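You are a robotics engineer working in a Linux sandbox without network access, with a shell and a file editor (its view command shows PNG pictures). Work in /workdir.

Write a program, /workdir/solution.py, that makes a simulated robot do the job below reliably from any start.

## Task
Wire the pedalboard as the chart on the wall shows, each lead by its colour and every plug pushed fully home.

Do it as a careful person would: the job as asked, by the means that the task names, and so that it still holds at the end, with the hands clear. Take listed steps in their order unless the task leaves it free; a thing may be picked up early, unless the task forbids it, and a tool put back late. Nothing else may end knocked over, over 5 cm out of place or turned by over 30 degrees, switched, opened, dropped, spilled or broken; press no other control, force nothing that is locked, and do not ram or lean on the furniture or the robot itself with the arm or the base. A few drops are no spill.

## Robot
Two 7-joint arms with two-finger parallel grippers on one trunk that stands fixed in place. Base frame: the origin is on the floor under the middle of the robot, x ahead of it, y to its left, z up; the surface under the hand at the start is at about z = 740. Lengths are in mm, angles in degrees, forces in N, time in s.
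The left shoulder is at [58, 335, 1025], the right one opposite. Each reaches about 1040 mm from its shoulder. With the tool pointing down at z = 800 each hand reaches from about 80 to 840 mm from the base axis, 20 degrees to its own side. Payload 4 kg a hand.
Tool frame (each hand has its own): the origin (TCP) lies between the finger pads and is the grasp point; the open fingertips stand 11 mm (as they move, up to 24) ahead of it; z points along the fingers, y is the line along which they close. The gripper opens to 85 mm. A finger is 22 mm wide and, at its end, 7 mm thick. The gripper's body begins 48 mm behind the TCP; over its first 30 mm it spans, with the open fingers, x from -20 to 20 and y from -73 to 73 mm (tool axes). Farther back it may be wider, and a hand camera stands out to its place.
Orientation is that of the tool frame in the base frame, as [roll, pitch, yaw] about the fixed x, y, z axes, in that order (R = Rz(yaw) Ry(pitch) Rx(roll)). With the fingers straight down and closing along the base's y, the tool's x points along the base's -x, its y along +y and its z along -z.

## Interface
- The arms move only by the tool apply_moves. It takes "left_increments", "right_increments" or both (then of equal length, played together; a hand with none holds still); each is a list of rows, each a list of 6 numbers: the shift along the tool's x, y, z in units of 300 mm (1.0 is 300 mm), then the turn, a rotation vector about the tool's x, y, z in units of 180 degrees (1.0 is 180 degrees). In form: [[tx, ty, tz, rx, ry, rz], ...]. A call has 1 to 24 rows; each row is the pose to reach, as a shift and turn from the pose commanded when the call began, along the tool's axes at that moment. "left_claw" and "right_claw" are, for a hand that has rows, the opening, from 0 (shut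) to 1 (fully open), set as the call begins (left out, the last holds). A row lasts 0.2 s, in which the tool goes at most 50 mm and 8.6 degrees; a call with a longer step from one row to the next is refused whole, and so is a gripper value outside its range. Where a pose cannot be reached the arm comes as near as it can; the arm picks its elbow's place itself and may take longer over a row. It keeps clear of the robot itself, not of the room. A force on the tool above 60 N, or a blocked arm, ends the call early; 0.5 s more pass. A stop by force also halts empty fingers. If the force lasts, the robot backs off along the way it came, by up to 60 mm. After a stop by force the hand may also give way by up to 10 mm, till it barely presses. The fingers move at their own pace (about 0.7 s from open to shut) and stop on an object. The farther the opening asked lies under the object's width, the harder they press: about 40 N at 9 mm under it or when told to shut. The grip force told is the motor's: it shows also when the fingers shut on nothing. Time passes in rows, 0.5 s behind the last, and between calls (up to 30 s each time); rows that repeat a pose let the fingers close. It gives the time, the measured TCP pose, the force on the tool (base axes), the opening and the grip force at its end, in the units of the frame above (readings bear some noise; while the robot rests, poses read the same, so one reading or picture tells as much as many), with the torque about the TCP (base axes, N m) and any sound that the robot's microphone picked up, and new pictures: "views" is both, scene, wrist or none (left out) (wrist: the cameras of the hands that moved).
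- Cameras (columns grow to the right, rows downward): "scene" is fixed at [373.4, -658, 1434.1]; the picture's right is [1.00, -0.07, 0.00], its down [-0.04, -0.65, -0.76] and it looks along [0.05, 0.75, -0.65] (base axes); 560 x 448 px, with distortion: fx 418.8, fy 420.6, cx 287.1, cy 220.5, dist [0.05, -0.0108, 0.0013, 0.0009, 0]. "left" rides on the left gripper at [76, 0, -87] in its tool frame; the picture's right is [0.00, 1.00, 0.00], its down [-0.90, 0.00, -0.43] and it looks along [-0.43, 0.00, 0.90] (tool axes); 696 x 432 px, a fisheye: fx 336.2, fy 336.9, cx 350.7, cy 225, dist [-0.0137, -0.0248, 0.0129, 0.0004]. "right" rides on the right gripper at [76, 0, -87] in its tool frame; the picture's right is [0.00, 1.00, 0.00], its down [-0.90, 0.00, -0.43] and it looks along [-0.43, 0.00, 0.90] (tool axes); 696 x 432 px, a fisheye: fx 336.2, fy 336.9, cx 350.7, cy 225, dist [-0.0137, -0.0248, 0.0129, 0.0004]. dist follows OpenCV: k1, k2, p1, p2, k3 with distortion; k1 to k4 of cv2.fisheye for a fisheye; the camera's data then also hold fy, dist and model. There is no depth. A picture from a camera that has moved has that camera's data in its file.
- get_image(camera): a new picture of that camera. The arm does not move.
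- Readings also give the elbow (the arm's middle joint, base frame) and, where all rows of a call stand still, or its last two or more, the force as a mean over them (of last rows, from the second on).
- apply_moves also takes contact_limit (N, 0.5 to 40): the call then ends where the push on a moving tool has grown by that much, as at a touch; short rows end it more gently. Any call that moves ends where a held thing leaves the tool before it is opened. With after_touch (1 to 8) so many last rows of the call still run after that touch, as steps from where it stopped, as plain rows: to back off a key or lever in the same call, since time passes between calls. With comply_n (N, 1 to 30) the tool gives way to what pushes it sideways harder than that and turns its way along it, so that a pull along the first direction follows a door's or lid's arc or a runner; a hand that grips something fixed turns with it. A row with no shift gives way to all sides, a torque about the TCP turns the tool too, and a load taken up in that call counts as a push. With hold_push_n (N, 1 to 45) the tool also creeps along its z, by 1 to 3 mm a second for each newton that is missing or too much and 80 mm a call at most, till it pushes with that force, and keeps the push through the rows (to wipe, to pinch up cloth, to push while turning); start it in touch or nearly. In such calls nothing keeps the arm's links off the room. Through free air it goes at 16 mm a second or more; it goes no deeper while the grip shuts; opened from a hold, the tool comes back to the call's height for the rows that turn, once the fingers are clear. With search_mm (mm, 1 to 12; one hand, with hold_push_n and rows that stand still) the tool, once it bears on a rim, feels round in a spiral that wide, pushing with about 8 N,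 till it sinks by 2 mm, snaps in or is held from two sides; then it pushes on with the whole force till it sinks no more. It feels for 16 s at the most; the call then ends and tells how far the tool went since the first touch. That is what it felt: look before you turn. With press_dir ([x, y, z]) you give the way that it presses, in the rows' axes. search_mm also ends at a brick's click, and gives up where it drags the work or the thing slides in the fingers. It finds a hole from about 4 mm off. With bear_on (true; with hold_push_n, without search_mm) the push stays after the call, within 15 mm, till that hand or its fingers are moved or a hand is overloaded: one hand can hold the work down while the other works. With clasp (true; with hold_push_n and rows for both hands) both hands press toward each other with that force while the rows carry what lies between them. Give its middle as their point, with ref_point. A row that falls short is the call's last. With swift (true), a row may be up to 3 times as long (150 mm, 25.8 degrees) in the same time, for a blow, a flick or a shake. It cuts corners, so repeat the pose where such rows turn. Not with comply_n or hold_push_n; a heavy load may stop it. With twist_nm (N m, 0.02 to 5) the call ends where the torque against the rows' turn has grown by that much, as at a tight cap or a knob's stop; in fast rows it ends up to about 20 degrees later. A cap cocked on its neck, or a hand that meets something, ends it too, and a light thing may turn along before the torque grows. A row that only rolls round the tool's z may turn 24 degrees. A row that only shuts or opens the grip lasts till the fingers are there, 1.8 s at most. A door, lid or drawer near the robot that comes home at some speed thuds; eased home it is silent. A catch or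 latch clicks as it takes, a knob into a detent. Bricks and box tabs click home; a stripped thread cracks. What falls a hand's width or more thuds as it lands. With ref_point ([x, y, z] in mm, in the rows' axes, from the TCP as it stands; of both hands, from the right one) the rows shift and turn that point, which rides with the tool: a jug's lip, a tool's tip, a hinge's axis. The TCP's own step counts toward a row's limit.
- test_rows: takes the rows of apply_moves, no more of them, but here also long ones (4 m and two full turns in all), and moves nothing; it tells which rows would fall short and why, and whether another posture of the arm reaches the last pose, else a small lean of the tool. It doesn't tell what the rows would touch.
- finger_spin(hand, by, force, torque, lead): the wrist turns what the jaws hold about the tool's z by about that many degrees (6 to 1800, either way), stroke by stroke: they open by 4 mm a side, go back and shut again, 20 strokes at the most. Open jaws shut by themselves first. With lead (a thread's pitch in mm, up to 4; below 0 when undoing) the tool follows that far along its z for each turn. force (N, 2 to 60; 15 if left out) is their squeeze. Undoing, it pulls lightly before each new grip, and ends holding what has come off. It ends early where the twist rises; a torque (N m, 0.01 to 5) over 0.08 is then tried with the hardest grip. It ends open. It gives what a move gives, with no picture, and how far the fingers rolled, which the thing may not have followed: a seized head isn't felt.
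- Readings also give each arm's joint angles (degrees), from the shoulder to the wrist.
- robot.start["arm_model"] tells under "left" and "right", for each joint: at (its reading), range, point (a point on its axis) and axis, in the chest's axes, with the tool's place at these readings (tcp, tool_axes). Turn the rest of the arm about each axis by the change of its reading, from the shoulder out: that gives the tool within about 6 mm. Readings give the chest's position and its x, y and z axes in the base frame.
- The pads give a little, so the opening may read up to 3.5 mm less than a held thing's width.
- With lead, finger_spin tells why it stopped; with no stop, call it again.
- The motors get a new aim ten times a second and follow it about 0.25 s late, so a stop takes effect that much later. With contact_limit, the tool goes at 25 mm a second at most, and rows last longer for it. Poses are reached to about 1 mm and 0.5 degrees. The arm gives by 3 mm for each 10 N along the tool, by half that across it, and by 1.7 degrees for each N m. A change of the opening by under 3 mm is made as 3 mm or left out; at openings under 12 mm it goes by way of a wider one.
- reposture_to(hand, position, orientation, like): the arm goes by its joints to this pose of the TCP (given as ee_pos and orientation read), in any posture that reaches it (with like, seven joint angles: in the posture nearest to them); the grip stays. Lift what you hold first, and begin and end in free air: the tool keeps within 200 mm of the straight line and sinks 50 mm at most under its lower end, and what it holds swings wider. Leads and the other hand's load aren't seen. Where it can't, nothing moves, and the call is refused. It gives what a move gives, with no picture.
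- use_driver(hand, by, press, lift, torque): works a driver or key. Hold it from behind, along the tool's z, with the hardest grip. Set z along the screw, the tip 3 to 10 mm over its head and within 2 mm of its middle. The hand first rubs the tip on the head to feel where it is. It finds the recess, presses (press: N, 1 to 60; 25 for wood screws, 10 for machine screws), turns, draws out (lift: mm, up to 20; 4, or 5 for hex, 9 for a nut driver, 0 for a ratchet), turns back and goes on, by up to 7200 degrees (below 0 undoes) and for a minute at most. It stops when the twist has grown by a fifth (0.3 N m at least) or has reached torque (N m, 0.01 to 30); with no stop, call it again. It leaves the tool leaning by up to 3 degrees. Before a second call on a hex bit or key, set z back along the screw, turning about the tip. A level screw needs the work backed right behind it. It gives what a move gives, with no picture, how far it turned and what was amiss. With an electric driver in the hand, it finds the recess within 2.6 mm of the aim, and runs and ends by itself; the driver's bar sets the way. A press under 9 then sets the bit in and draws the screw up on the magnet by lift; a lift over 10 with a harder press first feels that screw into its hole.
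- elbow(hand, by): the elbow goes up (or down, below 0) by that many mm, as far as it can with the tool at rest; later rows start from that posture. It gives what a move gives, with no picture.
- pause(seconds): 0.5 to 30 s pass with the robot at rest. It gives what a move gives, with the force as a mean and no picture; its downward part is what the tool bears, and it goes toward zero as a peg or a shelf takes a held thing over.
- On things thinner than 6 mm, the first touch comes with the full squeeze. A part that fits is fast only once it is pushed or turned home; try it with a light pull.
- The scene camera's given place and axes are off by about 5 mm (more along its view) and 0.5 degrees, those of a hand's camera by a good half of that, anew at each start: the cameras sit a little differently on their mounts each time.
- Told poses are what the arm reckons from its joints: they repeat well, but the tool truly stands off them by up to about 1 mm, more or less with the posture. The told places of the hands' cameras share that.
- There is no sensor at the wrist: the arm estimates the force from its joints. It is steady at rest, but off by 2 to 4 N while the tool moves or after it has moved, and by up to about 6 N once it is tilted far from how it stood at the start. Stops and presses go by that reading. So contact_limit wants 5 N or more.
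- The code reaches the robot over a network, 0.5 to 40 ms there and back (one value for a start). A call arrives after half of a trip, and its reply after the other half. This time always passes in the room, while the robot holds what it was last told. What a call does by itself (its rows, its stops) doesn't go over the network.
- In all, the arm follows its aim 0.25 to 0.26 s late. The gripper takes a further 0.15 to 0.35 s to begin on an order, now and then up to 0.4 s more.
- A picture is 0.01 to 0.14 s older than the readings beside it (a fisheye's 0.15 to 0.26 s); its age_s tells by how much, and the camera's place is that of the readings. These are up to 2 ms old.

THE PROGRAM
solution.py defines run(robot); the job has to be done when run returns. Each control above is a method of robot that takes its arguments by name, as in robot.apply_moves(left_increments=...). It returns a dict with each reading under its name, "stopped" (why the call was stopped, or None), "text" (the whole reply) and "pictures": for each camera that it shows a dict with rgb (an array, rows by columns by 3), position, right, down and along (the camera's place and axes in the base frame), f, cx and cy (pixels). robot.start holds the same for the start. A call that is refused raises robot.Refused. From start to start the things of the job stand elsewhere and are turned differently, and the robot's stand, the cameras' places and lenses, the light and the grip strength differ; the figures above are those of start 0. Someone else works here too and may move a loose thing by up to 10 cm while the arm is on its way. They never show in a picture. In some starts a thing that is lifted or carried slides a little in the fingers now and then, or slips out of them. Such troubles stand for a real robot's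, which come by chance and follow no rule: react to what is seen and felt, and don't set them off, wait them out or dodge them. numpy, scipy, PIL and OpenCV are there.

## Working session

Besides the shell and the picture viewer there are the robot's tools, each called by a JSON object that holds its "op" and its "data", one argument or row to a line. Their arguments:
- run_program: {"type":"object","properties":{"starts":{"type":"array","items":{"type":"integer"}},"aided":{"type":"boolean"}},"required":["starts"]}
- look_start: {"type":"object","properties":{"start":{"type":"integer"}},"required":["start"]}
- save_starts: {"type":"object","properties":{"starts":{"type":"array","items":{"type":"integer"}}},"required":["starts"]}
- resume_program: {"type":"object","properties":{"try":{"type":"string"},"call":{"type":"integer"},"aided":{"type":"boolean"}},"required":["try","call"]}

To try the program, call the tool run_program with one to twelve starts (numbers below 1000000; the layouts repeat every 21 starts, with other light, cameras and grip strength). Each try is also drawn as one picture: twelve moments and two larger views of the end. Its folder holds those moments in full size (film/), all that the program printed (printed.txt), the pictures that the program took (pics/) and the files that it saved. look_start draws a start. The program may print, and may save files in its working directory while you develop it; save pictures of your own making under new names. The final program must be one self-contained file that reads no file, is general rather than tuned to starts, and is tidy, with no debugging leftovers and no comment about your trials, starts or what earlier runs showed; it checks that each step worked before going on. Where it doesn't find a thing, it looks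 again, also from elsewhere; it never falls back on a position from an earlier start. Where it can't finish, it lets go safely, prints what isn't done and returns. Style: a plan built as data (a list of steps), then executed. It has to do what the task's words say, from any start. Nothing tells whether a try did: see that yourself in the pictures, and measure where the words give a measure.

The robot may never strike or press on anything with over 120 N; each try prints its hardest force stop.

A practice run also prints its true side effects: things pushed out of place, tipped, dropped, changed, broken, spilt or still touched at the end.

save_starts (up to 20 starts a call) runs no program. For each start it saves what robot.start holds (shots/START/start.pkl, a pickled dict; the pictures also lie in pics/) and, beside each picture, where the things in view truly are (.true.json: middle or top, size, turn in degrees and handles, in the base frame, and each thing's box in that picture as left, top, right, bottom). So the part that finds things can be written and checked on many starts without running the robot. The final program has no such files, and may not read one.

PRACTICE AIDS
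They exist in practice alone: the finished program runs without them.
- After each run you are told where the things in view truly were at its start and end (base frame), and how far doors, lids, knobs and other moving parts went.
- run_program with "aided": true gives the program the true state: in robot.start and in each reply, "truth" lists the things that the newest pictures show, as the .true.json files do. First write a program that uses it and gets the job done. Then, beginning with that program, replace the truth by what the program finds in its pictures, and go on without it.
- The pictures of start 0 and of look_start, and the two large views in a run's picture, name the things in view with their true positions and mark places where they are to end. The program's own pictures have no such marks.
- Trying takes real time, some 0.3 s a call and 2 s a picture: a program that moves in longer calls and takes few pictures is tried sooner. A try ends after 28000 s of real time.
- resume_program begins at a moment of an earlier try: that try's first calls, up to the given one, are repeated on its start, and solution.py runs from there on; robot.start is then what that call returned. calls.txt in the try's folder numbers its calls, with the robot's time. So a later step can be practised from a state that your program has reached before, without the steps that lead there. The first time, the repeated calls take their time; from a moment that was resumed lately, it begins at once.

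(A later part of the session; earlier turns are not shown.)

View /workdir/tmp/a.png

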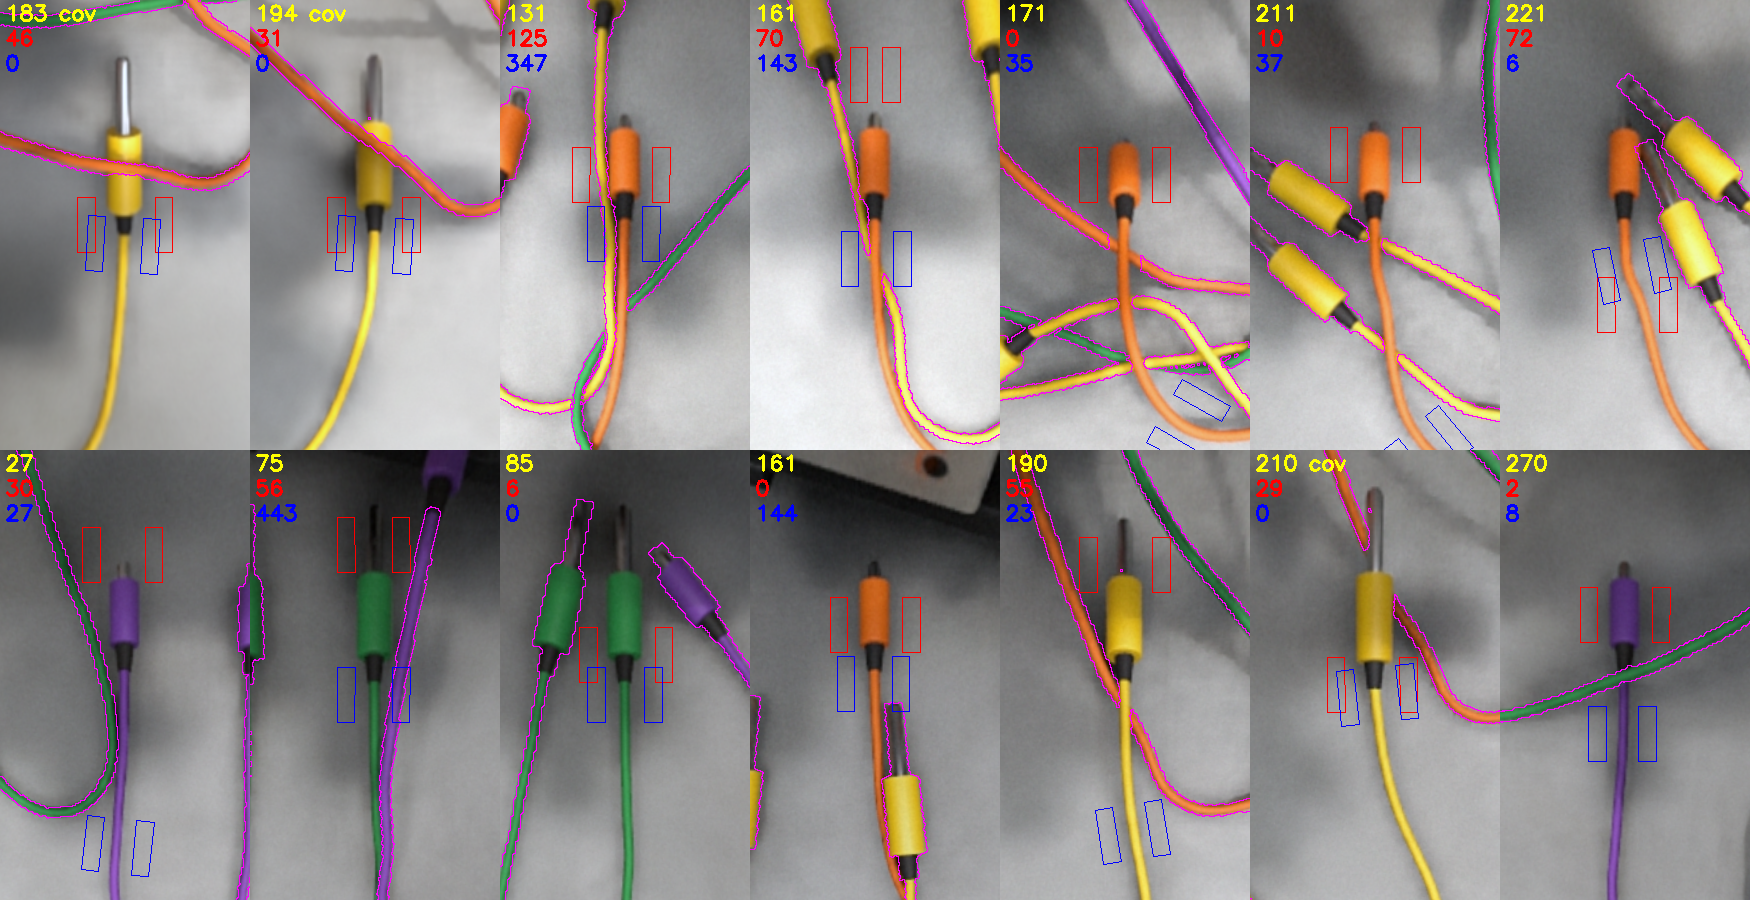

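```bash
cd /workdir && cat src/a_vision.py
```

```text
"""Wire the pedalboard as the chart on the wall shows.

Both hand cameras are calibrated on the row of jacks, the chart is read, and a plan with one step
for each plug is built and executed. Lengths are in mm, angles in degrees, forces in N.
"""
from dataclasses import dataclass, replace
from functools import cached_property
from itertools import permutations, product

import cv2
import numpy as np
from scipy.ndimage import map_coordinates
from scipy.optimize import least_squares
from scipy.spatial.transform import Rotation

UP = np.array([0.0, 0.0, 1.0])
TABLE_Z = 740.0
FINGERTIP = 24.0        # nearly shut fingertips ahead of the TCP
SCREWS = 5.9            # the middle of a finger's two screws ahead of the TCP
CABLE_WIDTH = 4.0


@dataclass(frozen=True)
class PlugType:
    radius: float
    body: float         # length of the coloured body
    pin: float
    pin_radius: float
    grip: float         # where it is held, behind the front of the body
    catch: float        # the jack's spring bears when the body is nearer to the pedal than this
    boot: float = 10.0


@dataclass(frozen=True)
class Jack:
    name: str
    offset: float       # to the left of the board's middle
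    takes: PlugType


PATCH = PlugType(radius=7.0, body=30.0, pin=30.0, pin_radius=3.1, grip=17.0, catch=14.0)
POWER = PlugType(radius=6.0, body=24.0, pin=10.0, pin_radius=2.5, grip=15.5, catch=5.3)
JACKS = (
    Jack("BOOST IN", 206, PATCH), Jack("BOOST OUT", 142, PATCH),
    Jack("FUZZ IN", 91, PATCH), Jack("FUZZ DC", 58, POWER), Jack("FUZZ OUT", 25, PATCH),
    Jack("POWER 9V", -26, POWER), Jack("POWER 12V", -58, POWER), Jack("POWER 18V", -90, POWER),
    Jack("ECHO IN", -141, PATCH), Jack("ECHO DC", -174, POWER), Jack("ECHO OUT", -207, PATCH),
)
RED_PEDAL, BLUE_PEDAL = 58.0, -174.0    # their middles along the board
JACK_HEIGHT, PEDAL_HEIGHT = 43.5, 63.0  # over the table

# Hue, half the width of its band, and the saturation of a full pixel.
LEAD_COLOURS = {"yellow": (54, 16, 0.6), "orange": (23, 12, 0.55),
                "green": (135, 30, 0.42), "purple": (271, 28, 0.38)}
COLOURS = {**LEAD_COLOURS, "red": (2, 14, 0.5), "blue": (217, 24, 0.45)}


# ---------------------------------------------------------------- geometry

def unit(v):
    return v / np.linalg.norm(v, axis=-1, keepdims=True)


def heading(yaw, pitch=0.0):
    """Unit vector with this yaw, rising by pitch."""
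    yaw, pitch = np.radians(yaw), np.radians(pitch)
    return np.stack([np.cos(yaw) * np.cos(pitch), np.sin(yaw) * np.cos(pitch),
                     np.sin(pitch) + 0 * yaw], axis=-1)


def yaw_of(v):
    return np.degrees(np.arctan2(v[..., 1], v[..., 0]))


def wrap(angle, period=360.0):
    return (angle + period / 2) % period - period / 2


def tool_axes(yaw, tilt=0.0, roll=0.0):
    """Fingers down, camera facing along yaw; tilt swings the fingertips forward, roll to the left."""
    return Rotation.from_euler("yxz", [-tilt, roll, yaw], degrees=True).as_matrix() @ np.diag([-1.0, 1.0, -1.0])


def lookup(image, uv):
    """Interpolate an image at an array of (column, row) points."""
    return map_coordinates(image, [uv[..., 1], uv[..., 0]], order=1)


def patch(middle, yaw, alongs, acrosses):
    """A level grid of points around each middle, turned by its yaw."""
    along, across = (grid.reshape(-1, 1) for grid in np.meshgrid(alongs, acrosses))
    return middle[..., None, :] + along * heading(yaw)[..., None, :] + across * heading(yaw + 90)[..., None, :]


def peak_offset(before, at, after):
    """Where a parabola through three samples has its top, from the middle one."""
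    return 0.5 * (before - after) / np.minimum(before - 2 * at + after, -1e-6)


def correlate(image, shape, mask):
    """Normalised correlation of the masked shape with each part of the image."""
    def total(layer, weights):
        return cv2.matchTemplate(layer, weights.astype(np.float32), cv2.TM_CCORR)

    image, shape = image - image.mean(), (shape - shape[mask].mean()) * mask
    variation = np.maximum(total(image ** 2, mask) - total(image, mask) ** 2 / mask.sum(), 0)
    return total(image, shape) / np.linalg.norm(shape) / np.sqrt(variation + mask.sum())


@dataclass(frozen=True)
class Board:
    """The middle of the row of jacks and the way that plugs go in."""
    middle: np.ndarray
    yaw: float

    @property
    def inward(self):
        return heading(self.yaw)

    @property
    def left(self):
        return heading(self.yaw + 90)

    @property
    def table(self):
        return self.middle[2] - JACK_HEIGHT

    def at(self, front, left, height=JACK_HEIGHT):
        """The point so far in front of the jacks, left of the middle and over the table."""
        return (self.middle - np.multiply.outer(front, self.inward) + np.multiply.outer(left, self.left)
                + np.multiply.outer(height - JACK_HEIGHT, UP))

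    def front_of(self, point):
        return (self.middle - point) @ self.inward

    def left_of(self, point):
        return (point - self.middle) @ self.left


@dataclass(frozen=True)
class Plug:
    """A plug's pose: the middle of its body and the way its pin points."""
    colour: str
    kind: PlugType
    middle: np.ndarray
    axis: np.ndarray
    likeness: float = 0.0   # how well the picture matched when it was found

    @property
    def yaw(self):
        return float(yaw_of(self.axis))

    @property
    def pitch(self):
        return float(np.degrees(np.arcsin(self.axis[2])))

    @property
    def grip(self):
        return self.along(self.kind.body / 2 - self.kind.grip)

    @property
    def tip(self):
        return self.along(self.kind.body / 2 + self.kind.pin)

    @property
    def tail(self):
        return self.along(-self.kind.body / 2 - self.kind.boot)

    def along(self, distance):
        return self.middle + np.multiply.outer(distance, self.axis)

    def posed(self, middle, axis):
        return replace(self, middle=middle, axis=axis)

    def nudged(self, change):
        """Changed by (ahead, left, up, yaw, pitch)."""
        shift = change[0] * heading(self.yaw) + change[1] * heading(self.yaw + 90) + change[2] * UP
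        return self.posed(self.middle + shift, heading(self.yaw + change[3], self.pitch + change[4]))


# ---------------------------------------------------------------- pictures

class View:
    """A picture of a hand's fisheye camera, with the error of its mount taken out."""

    def __init__(self, picture, mount=np.zeros(6), shift=0.0):
        self.picture = picture
        axes = Rotation.from_matrix(np.array([picture[k] for k in ("right", "down", "along")]).T)
        self.position = np.asarray(picture["position"], float) + axes.apply(mount[:3]) + shift
        self.axes = (axes * Rotation.from_rotvec(mount[3:], degrees=True)).as_matrix()
        self.focal = np.array([picture["f"], picture.get("fy", picture["f"])])
        self.centre = np.array([picture["cx"], picture["cy"]])
        self.lens = np.r_[np.asarray(picture.get("dist", np.zeros(4)))[3::-1], 1.0]

    def project(self, points):
        local = (points - self.position) @ self.axes
        radial = np.hypot(local[..., 0], local[..., 1]) + 1e-9
        angle = np.arctan2(radial, local[..., 2])
        scale = angle * np.polyval(self.lens, angle ** 2) / radial
        return self.centre + self.focal * local[..., :2] * scale[..., None]

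    def sample(self, image, points):
        return lookup(image, self.project(points))

    @cached_property
    def balanced(self):
        rgb = self.picture["rgb"].astype(np.float32)
        level = rgb.mean(axis=2)
        neutral = (level > 40) & (level < 235) & (np.ptp(rgb, axis=2) < 0.3 * level)
        return rgb / np.median(rgb[neutral] / level[neutral, None], axis=0) if neutral.any() else rgb

    @cached_property
    def grey(self):
        return self.balanced.mean(axis=2)

    @cached_property
    def chroma(self):
        """Complex image: its angle is the hue."""
        red, green, blue = np.moveaxis(cv2.GaussianBlur(self.balanced, (0, 0), 0.6), 2, 0)
        return red - (green + blue) / 2 + 0.866j * (green - blue)

    @cached_property
    def saturation(self):
        return (np.abs(self.chroma) / (self.balanced.max(axis=2) + 15)).astype(np.float32)

    def share(self, colour):
        """From 0 to 1, how much of each pixel has this colour, in light or shade."""
        hue, width, full = COLOURS[colour]
        off = np.abs(wrap(np.angle(self.chroma, deg=True) - hue))
        strength = np.clip((self.saturation / full - 0.25) / 0.65, 0, 1)
        return (strength * np.clip(3 * (1 - off / width), 0, 1)).astype(np.float32)

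    def tint(self, colour):
        """The colour's strength, in proportion to the part of a pixel that it covers."""
        turned = self.chroma * np.exp(-1j * np.radians(COLOURS[colour][0]))
        return np.maximum(turned.real - 1.5 * np.abs(turned.imag), 0).astype(np.float32)


def plug_outline(plug, eye):
    """Points on the edge of a plug's colour as seen from eye, and the way out of the colour."""
    kind, axis = plug.kind, plug.axis
    sight = eye - plug.middle
    across = sight - (sight @ axis) * axis
    near, side = unit(across), unit(np.cross(axis, across))
    half, radius = kind.body / 2, kind.radius - 0.3
    graze = np.degrees(np.arccos(radius / np.linalg.norm(across)))
    points, outward = [], []

    def add(distance, radius, angles, way=None):
        radial = np.outer(np.cos(np.radians(angles)), near) + np.outer(np.sin(np.radians(angles)), side)
        points.append(plug.along(distance) + radius * radial)
        outward.append(radial if way is None else np.tile(way * axis, (len(angles), 1)))

    for distance in (half - 0.9) * np.sin(np.radians(np.linspace(-80, 80, 19))):
        add(distance, radius, [graze, -graze])
    for end in (1, -1):
        face_shows = end * (sight @ axis) > half + 0.2 * np.linalg.norm(across)
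        if not face_shows:
            add(end * (half - 0.2), radius, [-45, -30, -15, 0, 15, 30, 45], end)
        elif end < 0:
            add(-half, 3.7, [-30, -10, 10, 30], end)
    add(-half - kind.boot, CABLE_WIDTH / 2, [-30, -10, 10, 30], 1)
    for distance in (1.5, 2.2, 2.9):
        add(-half - kind.boot - distance, CABLE_WIDTH / 2, [90, -90])
    return np.vstack(points), np.vstack(outward)


def carried(points, plug, change):
    """Where points on a plug go when it changes by (ahead, left, up, yaw, pitch)."""
    turn = Rotation.from_rotvec(change[3] * UP - change[4] * heading(plug.yaw + 90), degrees=True)
    return plug.nudged(change).middle + turn.apply(points - plug.middle)


def find_edges(view, tint, points, outward, reach):
    """For each outline point: the colour's edge near it, the edge's normal, and whether it is clear."""
    pixels = view.project(points)
    normals = unit(view.project(points + 0.1 * outward) - pixels)
    steps = np.arange(-reach - 1.5, reach + 1.6, 0.5)
    lines = pixels[:, None] + steps[:, None] * normals[:, None]
    sideways = (normals[:, ::-1] * [1, -1])[:, None]
    profile = sum(lookup(tint, lines + k * sideways) for k in (-1, 0, 1)) / 3
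    fall = cv2.GaussianBlur(profile[:, :-2] - profile[:, 2:], (7, 1), 1.2)
    rows, best = np.arange(len(fall)), fall[:, 1:-1].argmax(axis=1) + 1
    offset = peak_offset(fall[rows, best - 1], fall[rows, best], fall[rows, best + 1])
    clear = (np.abs(offset) <= 0.5) & (fall[rows, best] > max(1e-3, 0.12 * np.median(fall.max(axis=1))))
    return pixels + (steps[best + 1] + 0.5 * offset)[:, None] * normals, normals, clear


def fit_plug(view, guess, spread, reaches=(6, 3, 2)):
    """Fit a plug's outline to a view; spread tells how far (ahead, left, up, yaw, pitch) may be off."""
    tint, change = view.tint(guess.colour), np.zeros(5)
    for reach in reaches:
        start = guess.nudged(change)
        points, outward = plug_outline(start, view.position)
        edges, normals, clear = find_edges(view, tint, points, outward, reach)

        def misses(trial):
            step, blur = trial[:5], trial[5]
            gaps = ((view.project(carried(points, start, step)) - edges) * normals).sum(axis=1)
            return np.r_[gaps[clear] - blur, 0.6 * (change + step) / spread, blur]

        change = change + least_squares(misses, np.zeros(6), loss="soft_l1", f_scale=0.5, max_nfev=25).x[:5]
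    return guess.nudged(change)
```

```bash
cd /workdir && cat src/b_scene.py
```

```text
# ---------------------------------------------------------------- the board and its chart

def find_board(views):
    """Roughly place the board by the tops of its red and blue pedals; None if they don't show."""
    cell, width, depth = 2.0, 48, 57
    aheads, lefts = np.arange(300.0, 950, cell), np.arange(-700.0, 700, cell)
    apart = round((RED_PEDAL - BLUE_PEDAL) / cell)
    shares = {colour: [view.share(colour) for view in views] for colour in ("red", "blue")}
    best, board = 0.3, None
    for yaw in range(-12, 13, 2):
        level = Board(np.array([0, 0, TABLE_Z + JACK_HEIGHT]), yaw)
        tops = level.at(-aheads[:, None], lefts, PEDAL_HEIGHT)
        pixels = [view.project(tops) for view in views]
        fits = {}
        for colour, images in shares.items():
            seen = sum(lookup(image, uv) for image, uv in zip(images, pixels))
            inner = cv2.boxFilter(seen, -1, (width, depth), normalize=False)
            outer = cv2.boxFilter(seen, -1, (width + 12, depth + 12), normalize=False)
            fits[colour] = np.maximum(inner - (outer - inner) / 2, 0) / (width * depth)
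        score = np.sqrt(fits["red"][:, apart:] * fits["blue"][:, :-apart]) * (1 - 0.02 * abs(yaw))
        row, column = np.unravel_index(score.argmax(), score.shape)
        if score[row, column] > best:
            best = score[row, column]
            board = Board(level.at(depth * cell / 2 - aheads[row], lefts[column] - BLUE_PEDAL), yaw)
    return board


JACK_CELL, JACK_RADIUS = 0.25, 6.0


def jack_match(view, board, jack, span):
    """How well the pedal's front looks like this jack, for each shift (up, left) within span."""
    steps = np.arange(-span - JACK_RADIUS, span + JACK_RADIUS + 0.01, JACK_CELL)
    face = view.sample(view.grey, board.at(0, jack.offset + steps, JACK_HEIGHT + steps[:, None]))
    inner = steps[np.abs(steps) <= JACK_RADIUS + 0.01]
    radius = np.hypot(inner, inner[:, None])
    if jack.takes is PATCH:
        shape, mask = np.clip((radius - 3.0) / 1.2, 0, 1), radius < 5.6
    else:
        shape, mask = np.exp(-((radius - 3.9) / 0.6) ** 2), radius < 5.3
    faces_camera = unit(board.at(0, jack.offset) - view.position) @ board.inward > 0.3
    return correlate(face, shape, mask) * faces_camera


def find_jacks(view, board, span, jacks=JACKS):
    """Where the jacks show on the pedals' front, all shifted alike by up to span: {jack: point}."""
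    matches = [jack_match(view, board, jack, span) for jack in jacks]
    joint = sum(np.maximum(cv2.dilate(match, np.ones((9, 9))), 0) ** 4 for match in matches)
    common = np.unravel_index(cv2.GaussianBlur(joint, (0, 0), 3).argmax(), joint.shape)
    near = np.zeros(joint.shape, bool)
    near[tuple(slice(max(at - 10, 1), min(at + 11, len(joint) - 1)) for at in common)] = True
    found = {}
    for jack, match in zip(jacks, matches):
        row, column = np.unravel_index((match * near).argmax(), match.shape)
        if match[row, column] > 0.6:
            fine = np.array([peak_offset(*match[row - 1:row + 2, column]),
                             peak_offset(*match[row, column - 1:column + 2])])
            if np.abs(fine).max() <= 1:
                up, left = (fine + [row, column]) * JACK_CELL - span
                found[jack] = board.at(0, jack.offset + left, JACK_HEIGHT + up)
    return found


def place_board(views, board, span=32):
    """Shift the board on the table to where its big jacks suit the views best."""
    fronts, lefts = np.mgrid[-40.0:41, -40.0:41]
    score = np.zeros(fronts.shape)
    for view, jack in product(views, [jack for jack in JACKS if jack.takes is PATCH]):
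        match = cv2.dilate(np.maximum(jack_match(view, board, jack, span), 0) ** 4, np.ones((25, 25)))
        sights = board.at(fronts, jack.offset + lefts) - view.position
        on_face = view.position + sights * (board.front_of(view.position) / (sights @ board.inward))[..., None]
        shifts = np.dstack([board.left_of(on_face) - jack.offset, on_face[..., 2] - board.middle[2]])
        score += lookup(match, (shifts + span) / JACK_CELL)
    best = cv2.GaussianBlur(score, (0, 0), 2).argmax()
    return Board(board.at(fronts.flat[best], lefts.flat[best]), board.yaw)


def calibrate(pictures, board):
    """The camera's mount and the board's place that explain the jacks in all pictures; None if none do."""
    board = place_board([View(picture) for picture in pictures], board)
    state = np.r_[np.zeros(6), board.middle, board.yaw]
    for span in (10, 6, 4):
        sightings = []
        for picture in pictures:
            view = View(picture, state[:6])
            found = find_jacks(view, Board(state[6:9], state[9]), span)
            if len(found) >= 3:
                sightings.append((picture, np.array([jack.offset for jack in found], float),
                                  view.project(np.array(list(found.values())))))
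        if len(sightings) < 4:
            return None

        def misses(trial):
            return np.concatenate([View(picture, trial[:6]).project(Board(trial[6:9], trial[9]).at(0, offsets))
                                   - pixels for picture, offsets, pixels in sightings]).ravel()

        def unlikely(trial):
            return np.r_[trial[:3] / 3, trial[3:6] / 0.5, [trial[8] - JACK_HEIGHT - TABLE_Z] * 8]

        state = least_squares(lambda trial: np.r_[misses(trial), unlikely(trial)],
                              state, loss="soft_l1", f_scale=0.7).x
    if np.median(np.abs(misses(state))) > 0.8:
        return None
    return state[:6], Board(state[6:9], state[9])


def read_chart(view, board):
    """The two jacks that the chart joins in each colour; None if it can't be read."""
    cell, wall = 1.5, -200.0
    lefts, heights = np.arange(-400.0, 400, cell), np.arange(150.0, 450, cell)
    pixels = view.project(board.at(wall, lefts, heights[:, None]))
    boxes = []
    for colour in ("red", "blue"):
        mask = cv2.morphologyEx((lookup(view.share(colour), pixels) > 0.5).astype(np.uint8),
                                cv2.MORPH_OPEN, np.ones((3, 3)))
        count, _, stats, _ = cv2.connectedComponentsWithStats(cv2.morphologyEx(mask, cv2.MORPH_CLOSE,
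                                                                               np.ones((7, 7))))
        if count < 2:
            return None
        column, row, width, _, _ = stats[1 + stats[1:, cv2.CC_STAT_AREA].argmax()]
        boxes.append((lefts[column] + (width - 1) * cell / 2, heights[row]))
    red, blue = np.array(boxes)
    scale = (red - blue) / (RED_PEDAL - BLUE_PEDAL)
    wiring = {colour: [] for colour in LEAD_COLOURS}
    shares = {colour: view.share(colour) for colour in LEAD_COLOURS}
    for jack in JACKS:
        left, foot = blue + scale * (jack.offset - BLUE_PEDAL)
        below = board.at(wall, left + scale[0] * np.arange(-9.0, 10), foot - scale[0] * np.arange(6.0, 24)[:, None])
        for colour, share in shares.items():
            if np.median(view.sample(share, below).max(axis=1)) > 0.4:
                wiring[colour].append(jack)
    wiring = {colour: jacks for colour, jacks in wiring.items() if jacks}
    pairs = all(len(jacks) == 2 and jacks[0].takes is jacks[1].takes for jacks in wiring.values())
    return wiring if pairs and len(wiring) == len(LEAD_COLOURS) else None


def plug_at(board, colour, jack, gap=0.0):
    """A plug in line with the jack, with this gap between its body and the pedal."""
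    return Plug(colour, jack.takes, board.at(gap + jack.takes.body / 2, jack.offset), board.inward)


def find_in_jack(view, board, colour, jack):
    """The plug of this colour that sticks in the jack, however deep; None if there is none."""
    kind, share = jack.takes, view.share(colour)
    gaps = np.arange(-4.0, kind.pin)
    middles = board.at(gaps + kind.body / 2, jack.offset, JACK_HEIGHT + 3)
    acrosses = np.linspace(-0.6, 0.6, 5) * kind.radius
    body = view.sample(share, patch(middles, board.yaw, np.linspace(-0.4, 0.5, 10) * -kind.body, acrosses))
    boot = view.sample(share, patch(middles, board.yaw, -kind.body / 2 - np.arange(6.0, 10), acrosses))
    score = body.mean(axis=1) - boot.mean(axis=1)
    if score.max() < 0.4:
        return None
    guess = plug_at(board, colour, jack, gaps[score.argmax()])
    return fit_plug(view, guess, [6, 1, 0.1, 1, 0.1], reaches=(9, 3, 2))


# ---------------------------------------------------------------- the leads on the table

FAINT, PLAIN = 0.85, 1.25   # likeness of a plug that is partly covered, and of one in full view
DEBUG = []


@dataclass(frozen=True)
class Grasp:
    """The fingers come down at a landing, slide along the table to a point of a lead, and shut there."""
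    landing: np.ndarray
    opening: float
    point: np.ndarray
    yaw: float
    on_cable: bool
    cost: float


class TableMap:
    """The table in front of the board as one view shows it, with a pixel to the mm."""
    FRONTS, LEFTS = np.arange(0.0, 331), np.arange(-350.0, 351)

    def __init__(self, view, board, kinds):
        self.view, self.board = view, board
        self.points = board.at(self.FRONTS[:, None], self.LEFTS, 6.0)
        self.pixels = view.project(self.points)
        sights = self.points - view.position
        at_jacks = view.position + sights * (board.middle[2] - view.position[2]) / sights[..., 2:]
        self.usable = (unit(sights)[..., 2] < -0.62) & (board.front_of(at_jacks) > 34) & (self.FRONTS[:, None] > 12)
        self.shares = {colour: self.layer(view.share(colour)) for colour in kinds}
        self.plugs = {colour: self.find_plugs(colour, kind) for colour, kind in kinds.items()}

    def layer(self, image):
        return lookup(image, self.pixels)

    def cells(self, points):
        return np.stack([self.board.left_of(points) - self.LEFTS[0], self.board.front_of(points)], axis=-1)

    def sample(self, layer, points):
        return lookup(layer, self.cells(points))

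    def find_plugs(self, colour, kind):
        """The loose plugs of a colour: a thick bar with a bare pin before it, a black boot and a thin cable behind."""
        share, grey = self.shares[colour], self.layer(self.view.grey)
        plain = np.clip(2 - self.layer(self.view.saturation) / 0.14, 0, 1)
        dark = np.clip(2 - 2 * grey / (cv2.blur(grey, (31, 31)) + 5), 0, 1) * (1 - share)
        solid = cv2.morphologyEx(share, cv2.MORPH_OPEN, cv2.getStructuringElement(cv2.MORPH_ELLIPSE, (9, 9)))
        thin = cv2.dilate(share - solid, np.ones((5, 5)))
        thick = (cv2.blur(solid, (11, 11)) > 0.3) & self.usable
        middles, yaws = self.points[::2, ::2][thick[::2, ::2]][:, None], np.arange(-180.0, 180, 6)
        half, radius = kind.body / 2, kind.radius

        def seen(layer, alongs, acrosses):
            return self.sample(layer, patch(middles, yaws, alongs, acrosses)).mean(axis=2)

        body = seen((share + solid) / 2, np.linspace(2 - half, half - 2, 7), [1.8 - radius, 0, radius - 1.8])
        flanks = seen(np.maximum(solid, 0.4 * (1 - plain)), np.linspace(-half, half, 5), [-radius - 4, radius + 4])
        ends = seen(solid, [-half - 13, -half - 6, half + 6], [-4, 0, 4])
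        boot = seen(dark, -half - np.array([4, 6, 8]), [0])
        cable = seen(thin, -half - kind.boot - np.array([4, 8, 12]), [0])
        pin = seen(plain, half + np.linspace(5, kind.pin + 8, 6), [-1, 1])
        score = body - flanks - ends + 0.3 * (boot + cable + pin)
        found = []
        while score.size and score.max() > FAINT and len(found) < 2:
            index, turn = np.unravel_index(score.argmax(), score.shape)
            middle = np.r_[middles[index, 0, :2], self.board.table + radius]
            guess = Plug(colour, kind, middle, heading(yaws[turn]), score.max())
            found.append(fit_plug(self.view, guess, [4, 4, 0.1, 8, 0.1]))
            DEBUG.append((found[-1], score.max(), [f[index, turn] for f in (body, flanks, ends, boot, cable, pin)]))
            offsets = middles[:, 0] - middle
            score[(np.abs(offsets @ guess.axis) < 0.9 * kind.body)
                  & (np.abs(offsets @ np.cross(UP, guess.axis)) < 1.7 * radius)] = 0
        return found

    def cable_behind(self, plug):
        """Points on the cable behind a plug, each with its direction, as far as it can be followed."""
        course, turns = [(plug.tail, plug.yaw)], np.arange(-30.0, 31, 3)
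        for _ in range(22):
            point, yaw = course[-1]
            onward = patch(point, yaw + turns, [-4, -7, -10, -13], [-1, 0, 1])
            follows = self.sample(self.shares[plug.colour], onward).mean(axis=1) - 0.003 * np.abs(turns)
            if follows.max() < 0.2:
                break
            yaw += turns[follows.argmax()]
            course.append((point - 5 * heading(yaw), yaw))
        return course

    def drawn(self, plugs, cable=()):
        """A layer with the shapes of these plugs and of a cable through these points."""
        layer = np.zeros(self.usable.shape, np.uint8)
        for plug in plugs:
            for alongs, radius in (([-0.5, 0.5], plug.kind.radius), ([-0.5 - plug.kind.boot / plug.kind.body,
                                                                      0.5 + plug.kind.pin / plug.kind.body], 3.2)):
                corners = patch(plug.middle, plug.yaw, np.multiply(alongs, plug.kind.body), [-radius, radius])
                cv2.fillConvexPoly(layer, np.rint(self.cells(corners[[0, 1, 3, 2]])).astype(np.int32), 1)
        if len(cable):
            cv2.polylines(layer, [np.rint(self.cells(np.array(cable))).astype(np.int32)], False, 1, 3)
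        return layer


class Surroundings:
    """What lies around a loose plug, and the ways to take its lead."""

    def __init__(self, table, plug, fixed_colours):
        self.table, self.plug, self.course = table, plug, table.cable_behind(plug)
        lead = table.drawn([plug], [point for point, _ in self.course])
        plugs = table.drawn(other for other in sum(table.plugs.values(), [])
                            if other.likeness > PLAIN and np.linalg.norm(other.middle - plug.middle) > 8)
        alike = (table.shares[plug.colour] > 0.5) & (cv2.dilate(lead, np.ones((7, 7))) == 0)
        others = sum(share for colour, share in table.shares.items() if colour != plug.colour) > 0.4
        fixed = sum(table.shares[colour] for colour in fixed_colours if colour != plug.colour) > 0.4
        self.lead = lead.astype(np.float32)
        self.clutter = (alike | others | plugs).astype(np.float32)
        self.unwanted = self.clutter * (1 + 2 * (plugs | fixed))

    def across(self, layer, point, yaw, alongs, acrosses):
        """For each distance to the left of a point, how much of the layer lies along there."""
        return self.table.sample(layer, patch(point, yaw, alongs, acrosses)).reshape(len(acrosses), -1).sum(axis=1)

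    def straddle(self, point, yaw, on_cable):
        """The best stand of the fingers at either side of the lead: its middle, opening and cost."""
        reaches, cost = [], 0.0
        for side in (1, -1):
            lead, clutter, unwanted = (self.across(layer, point, yaw, np.arange(-12, 13), side * np.arange(40))
                                       for layer in (self.lead, self.clutter, self.unwanted))
            nearest = min(np.count_nonzero(lead > 0.5) + 2, 20)
            inner = np.arange(nearest, 28)
            under_finger = np.cumsum(clutter)[inner + 8] - np.cumsum(clutter)[inner - 2]
            between = np.cumsum(unwanted)[inner - 2]
            costs = 3 * under_finger + (3 if on_cable else 1) * between + np.abs(inner - nearest - 1)
            reaches.append(inner[costs.argmin()])
            cost += costs.min()
        return point + (reaches[0] - reaches[1]) / 2 * heading(yaw + 90), float(sum(reaches)), cost

    def grasps(self, yaw):
        """The ways to take the plug with the tool at this yaw, and the ways to take its cable."""
        plug = self.plug
        for ahead in np.arange(-52.0, 53, 4):
            landing, opening, cost = self.straddle(plug.grip + ahead * plug.axis, yaw, False)
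            swept = np.arange(min(ahead, 0) - 12, max(ahead, 0) + 13)
            cost += 0.4 * abs(ahead) + 0.2 * self.across(self.clutter, plug.grip, plug.yaw, swept, range(-18, 19)).sum()
            yield Grasp(landing, opening, plug.grip, yaw, False, cost)
        for index, (point, cable_yaw) in enumerate(self.course[1:]):
            landing, opening, cost = self.straddle(point, cable_yaw, True)
            yield Grasp(landing, opening, landing, cable_yaw, True, cost + 2 * index)

    def is_covered(self):
        """Whether something lies across the plug's front or its pin."""
        plug = self.plug
        alongs = np.arange(plug.kind.grip + plug.kind.pin)
        return self.across(self.clutter, plug.grip, plug.yaw, alongs, range(-4, 5)).sum() > 8
```

```bash
cd /workdir && cat src/c_hand.py src/z_dev.py; cat tmp/lg.sh
```

```text
# ---------------------------------------------------------------- the hands

FELL_SHORT = ("commanded pose is now", "out of reach")


class Setback(Exception):
    """A step didn't work out; it may be tried again."""


@dataclass(frozen=True)
class Pose:
    position: np.ndarray
    yaw: float = 0.0
    tilt: float = 0.0
    roll: float = 0.0

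    @property
    def axes(self):
        return tool_axes(self.yaw, self.tilt, self.roll)

    def shifted(self, by):
        return replace(self, position=self.position + by)

    def at_height(self, z):
        return self.shifted((z - self.position[2]) * UP)


class Hand:
    """One arm with its gripper and camera, and the board's place as this arm reckons it."""
    OPEN = 85.0
    REACH = 705.0
    POSTURE = (-30, 25, -45, 90, 18, 75, 140)   # elbow up and out; the wrist has room to turn outward

    def __init__(self, robot, side):
        self.robot, self.side, self.reading = robot, side, robot.start
        self.sign = 1 if side == "left" else -1
        self.shoulder = np.add(robot.start["chest position"], robot.start["arm_model"][side]["point"][1])
        self.mount, self.board = np.zeros(6), None
        self.rest = Pose(np.array([400.0, 420.0 * self.sign, TABLE_Z + 260]), 30.0 * self.sign)
        self.commanded = self.position, self.axes
        self.aim = Pose(self.position, float(yaw_of(-self.axes[:, 0])))

    @property
    def position(self):
        return np.array(self.reading[f"{self.side}_ee_pos"], float)

    @property
    def axes(self):
        return Rotation.from_euler("xyz", self.reading[f"{self.side}_orientation"], degrees=True).as_matrix()

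    @property
    def force(self):
        return np.array(self.reading[f"{self.side}_ft_force"], float)

    @property
    def width(self):
        return self.reading[f"{self.side}_grip_width"]

    def stretch(self, pose):
        """How far from the shoulder the wrist is in this pose."""
        return np.linalg.norm(pose.position - 310 * pose.axes[:, 2] - self.shoulder)

    def yaw_along(self, yaw):
        """The tool's yaw nearest to this direction, counted so that the wrist turns outward to it."""
        return self.sign * np.clip(wrap(self.sign * yaw - 65) + 65, -60, 190)

    def yaw_across(self, yaw):
        """An easy yaw of the tool that grips across this direction, along it or against it."""
        return self.sign * (wrap(self.sign * yaw - 40, 180) + 40)

    def move(self, *poses, stride=45.0, rest=0, opening=None, look=False, **options):
        """Go through the poses in straight lines. Tells whether the last was reached without a stop."""
        path, (position, axes) = [], self.commanded
        for pose in poses or [self.aim]:
            turn = Rotation.from_matrix(axes.T @ pose.axes).as_rotvec()
            rows = int(np.ceil(max(np.linalg.norm(pose.position - position) / stride,
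                                   np.degrees(np.linalg.norm(turn)) / 8, 1)))
            path += [(position + part * (pose.position - position),
                      axes @ Rotation.from_rotvec(part * turn).as_matrix())
                     for part in np.arange(1, rows + 1) / rows]
            position, axes, self.aim = pose.position, pose.axes, pose
        path += path[-1:] * (rest + 2 * look)
        if opening is not None:
            options[f"{self.side}_claw"] = opening / self.OPEN
        while path:
            chunk, path = path[:20], path[20:]
            origin, frame = self.commanded
            options[f"{self.side}_increments"] = [
                np.r_[(position - origin) @ frame / 300,
                      Rotation.from_matrix(frame.T @ axes).as_rotvec() / np.pi].tolist()
                for position, axes in chunk]
            self.reading = self.robot.apply_moves(views="wrist" if look and not path else "none", **options)
            self.commanded = chunk[-1]
            if self.reading["stopped"] or any(sign in self.reading["text"] for sign in FELL_SHORT):
                self.commanded = self.position, self.axes
                turned = wrap(yaw_of(-self.axes[:, 0]) - self.aim.yaw)
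                self.aim = replace(self.aim, position=self.position, yaw=self.aim.yaw + turned)
                return False
        return True

    def go(self, *poses, **options):
        """A move through free air, which has to arrive."""
        goal = poses[-1] if poses else self.aim
        if not self.move(*poses, **options) or np.linalg.norm(self.position - goal.position) > 8:
            raise Setback(f"the {self.side} hand did not get through: {self.reading['stopped']}")

    def travel(self, pose, height=125.0, **options):
        """Rise to this height over the table, go across, and come down to the pose."""
        start, level = self.aim, self.board.table + height
        above = pose.at_height(max(level, pose.position[2]))
        raised = start.at_height(max(level, start.position[2]))
        halfway = Pose((raised.position + above.position) / 2, (start.yaw + pose.yaw) / 2,
                       (start.tilt + pose.tilt) / 2, (start.roll + pose.roll) / 2)
        self.go(raised, halfway, above, pose, **options)

    def view(self):
        """The picture of the last move that looked."""
        return View(self.reading["pictures"][self.side], self.mount)

    def view_of(self, other):
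        """The picture of another hand's finger, placed by that finger's screws; None if they don't show."""
        cell, span, picture = 0.25, 5.0, self.reading["pictures"][self.side]
        view = View(picture, self.mount, other.board.middle - self.board.middle)
        out = np.sign((view.position - other.position) @ other.axes[:, 1]) * (other.width / 2 + 7)
        x, z = np.meshgrid(np.arange(-6 - span, 6 + span + 0.01, cell), np.arange(-13 - span, 13 + span + 0.01, cell))
        face = view.sample(view.grey, other.position + np.dstack([x, out + 0 * x, SCREWS + z]) @ other.axes.T)
        inner = (slice(round(span / cell), -round(span / cell)),) * 2
        shape = np.clip(np.minimum(np.hypot(x, np.abs(z) - 8.3) - 2.6, np.hypot(x, z) - 0.8), 0, 1)[inner]
        match = correlate(face, shape, np.ones(shape.shape, bool))
        down, along = np.array(np.unravel_index(match.argmax(), match.shape)) * cell - span
        trace("screws", match.max(), down, along)
        shift = other.board.middle - self.board.middle - other.axes @ [along, 0, down]
        return View(picture, self.mount, shift) if match.max() > 0.5 else None

    def look_from(self, front, left, height, yaw=0.0, tilt=0.0):
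        self.travel(Pose(self.board.at(front, left, height), self.board.yaw + yaw, tilt),
                    height=min(height, 125.0) if self.aim.position[2] < self.board.table + 125 else 125.0,
                    opening=self.OPEN, look=True)
        return self.view()

    @property
    def parked(self):
        return self.aim is self.rest

    def park(self):
        if not self.parked:
            self.travel(self.rest, height=260)

    def unwind(self):
        """If the wrist is wound the wrong way round, bring the arm into its working posture."""
        wrist = self.reading[f"{self.side}_joint angles"][6] + self.sign * self.aim.yaw
        if wrist < 0:
            self.move(self.aim.at_height(max(self.position[2], self.rest.position[2])))
            orientation = Rotation.from_matrix(self.rest.axes).as_euler("xyz", degrees=True)
            self.reading = self.robot.reposture_to(hand=self.side, position=self.rest.position.tolist(),
                                                   orientation=orientation.tolist(), like=list(self.POSTURE))
            trace("unwound", self.reading["text"][-700:])
            self.commanded, self.aim = (self.position, self.axes), self.rest


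import pickle as _pk, time as _tm
np.set_printoptions(suppress=True, precision=1, linewidth=200)
_log = open("log.txt", "w"); _state = {"n": 0, "t": 0, "pics": []}
def trace(*a):
    if a[0] == "SETBACK": _state["bad"] = _state.get("bad", 0) + 1
    if a[0] == "STEP" and (_state.get("bad", 0) >= 5 or _state["t"] > 750): raise SystemError("dev abort")
    print(f"[{_state['n']} {_state['t']:.0f}s]", *[round(float(x), 2) if isinstance(x, (float, np.floating)) else x for x in a], file=_log, flush=True)
class _Spy:
    def __init__(s, r): s.r = r; s.start = r.start; s.Refused = r.Refused
    def __getattr__(s, name):
        def call(**k):
            o = getattr(s.r, name)(**k); _state["n"] += 1; _state["t"] = o.get("time", _state["t"])
            if o.get("stopped") or (o.get("heard") and o.get("heard") != "snap"): trace("  !!", o.get("stopped"), o.get("heard"))
            if "short" in o["text"] or "reach" in o["text"]: trace("  ??", [l for l in o["text"].split("\n") if "reach" in l or "short" in l or "joint angles" in l])
            _state.setdefault("joints", []).append((_state["n"], o.get("left_joint angles"), o.get("right_joint angles")))
            if o.get("pictures"):
                _state["pics"].append(dict(n=_state["n"], reply=o))
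                if o.get("truth"):
                    side = list(o["pictures"])[0]; p = np.array(o[side + "_ee_pos"])
                    T = o["truth"]; T = T["things"] if isinstance(T, dict) else T
                    for t in T:
                        if "plug" in t["name"] and np.linalg.norm(np.array(t["centre"]) - p) < 35:
                            trace("   truth", t["name"][:6], np.array(t["centre"]) - p, wrap(t["yaw"] + 90, 180), t["tilt"])
            return o
        return call
_run = run
_Job = Job
class Job(_Job):
    def __init__(s, r): super().__init__(r); _state["job"] = s
def run(robot):
    t = _tm.time()
    try: _run(_Spy(robot))
    except SystemError as e: print(e)
    finally:
        j = _state["job"]
        cal = {h.side: (h.mount, h.board and h.board.middle, h.board and h.board.yaw) for h in j.hands}
        trace("END real", _tm.time() - t, cal)
        _pk.dump(dict(pics=_state["pics"], cal=cal, joints=_state.get('joints')), open("log.pkl", "wb"))
#!/bin/sh
grep -v -E "  push|screws|score|truth|STEP (ready|find|cal|read|take)" runs/$1/log.txt | sed -e 's/STEP plug the//; s/ lead into//; s/ centre.*//; s/  */ /g; s/\. / /g; s/\.\]/]/g' | cut -c1-${2:-170}
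```

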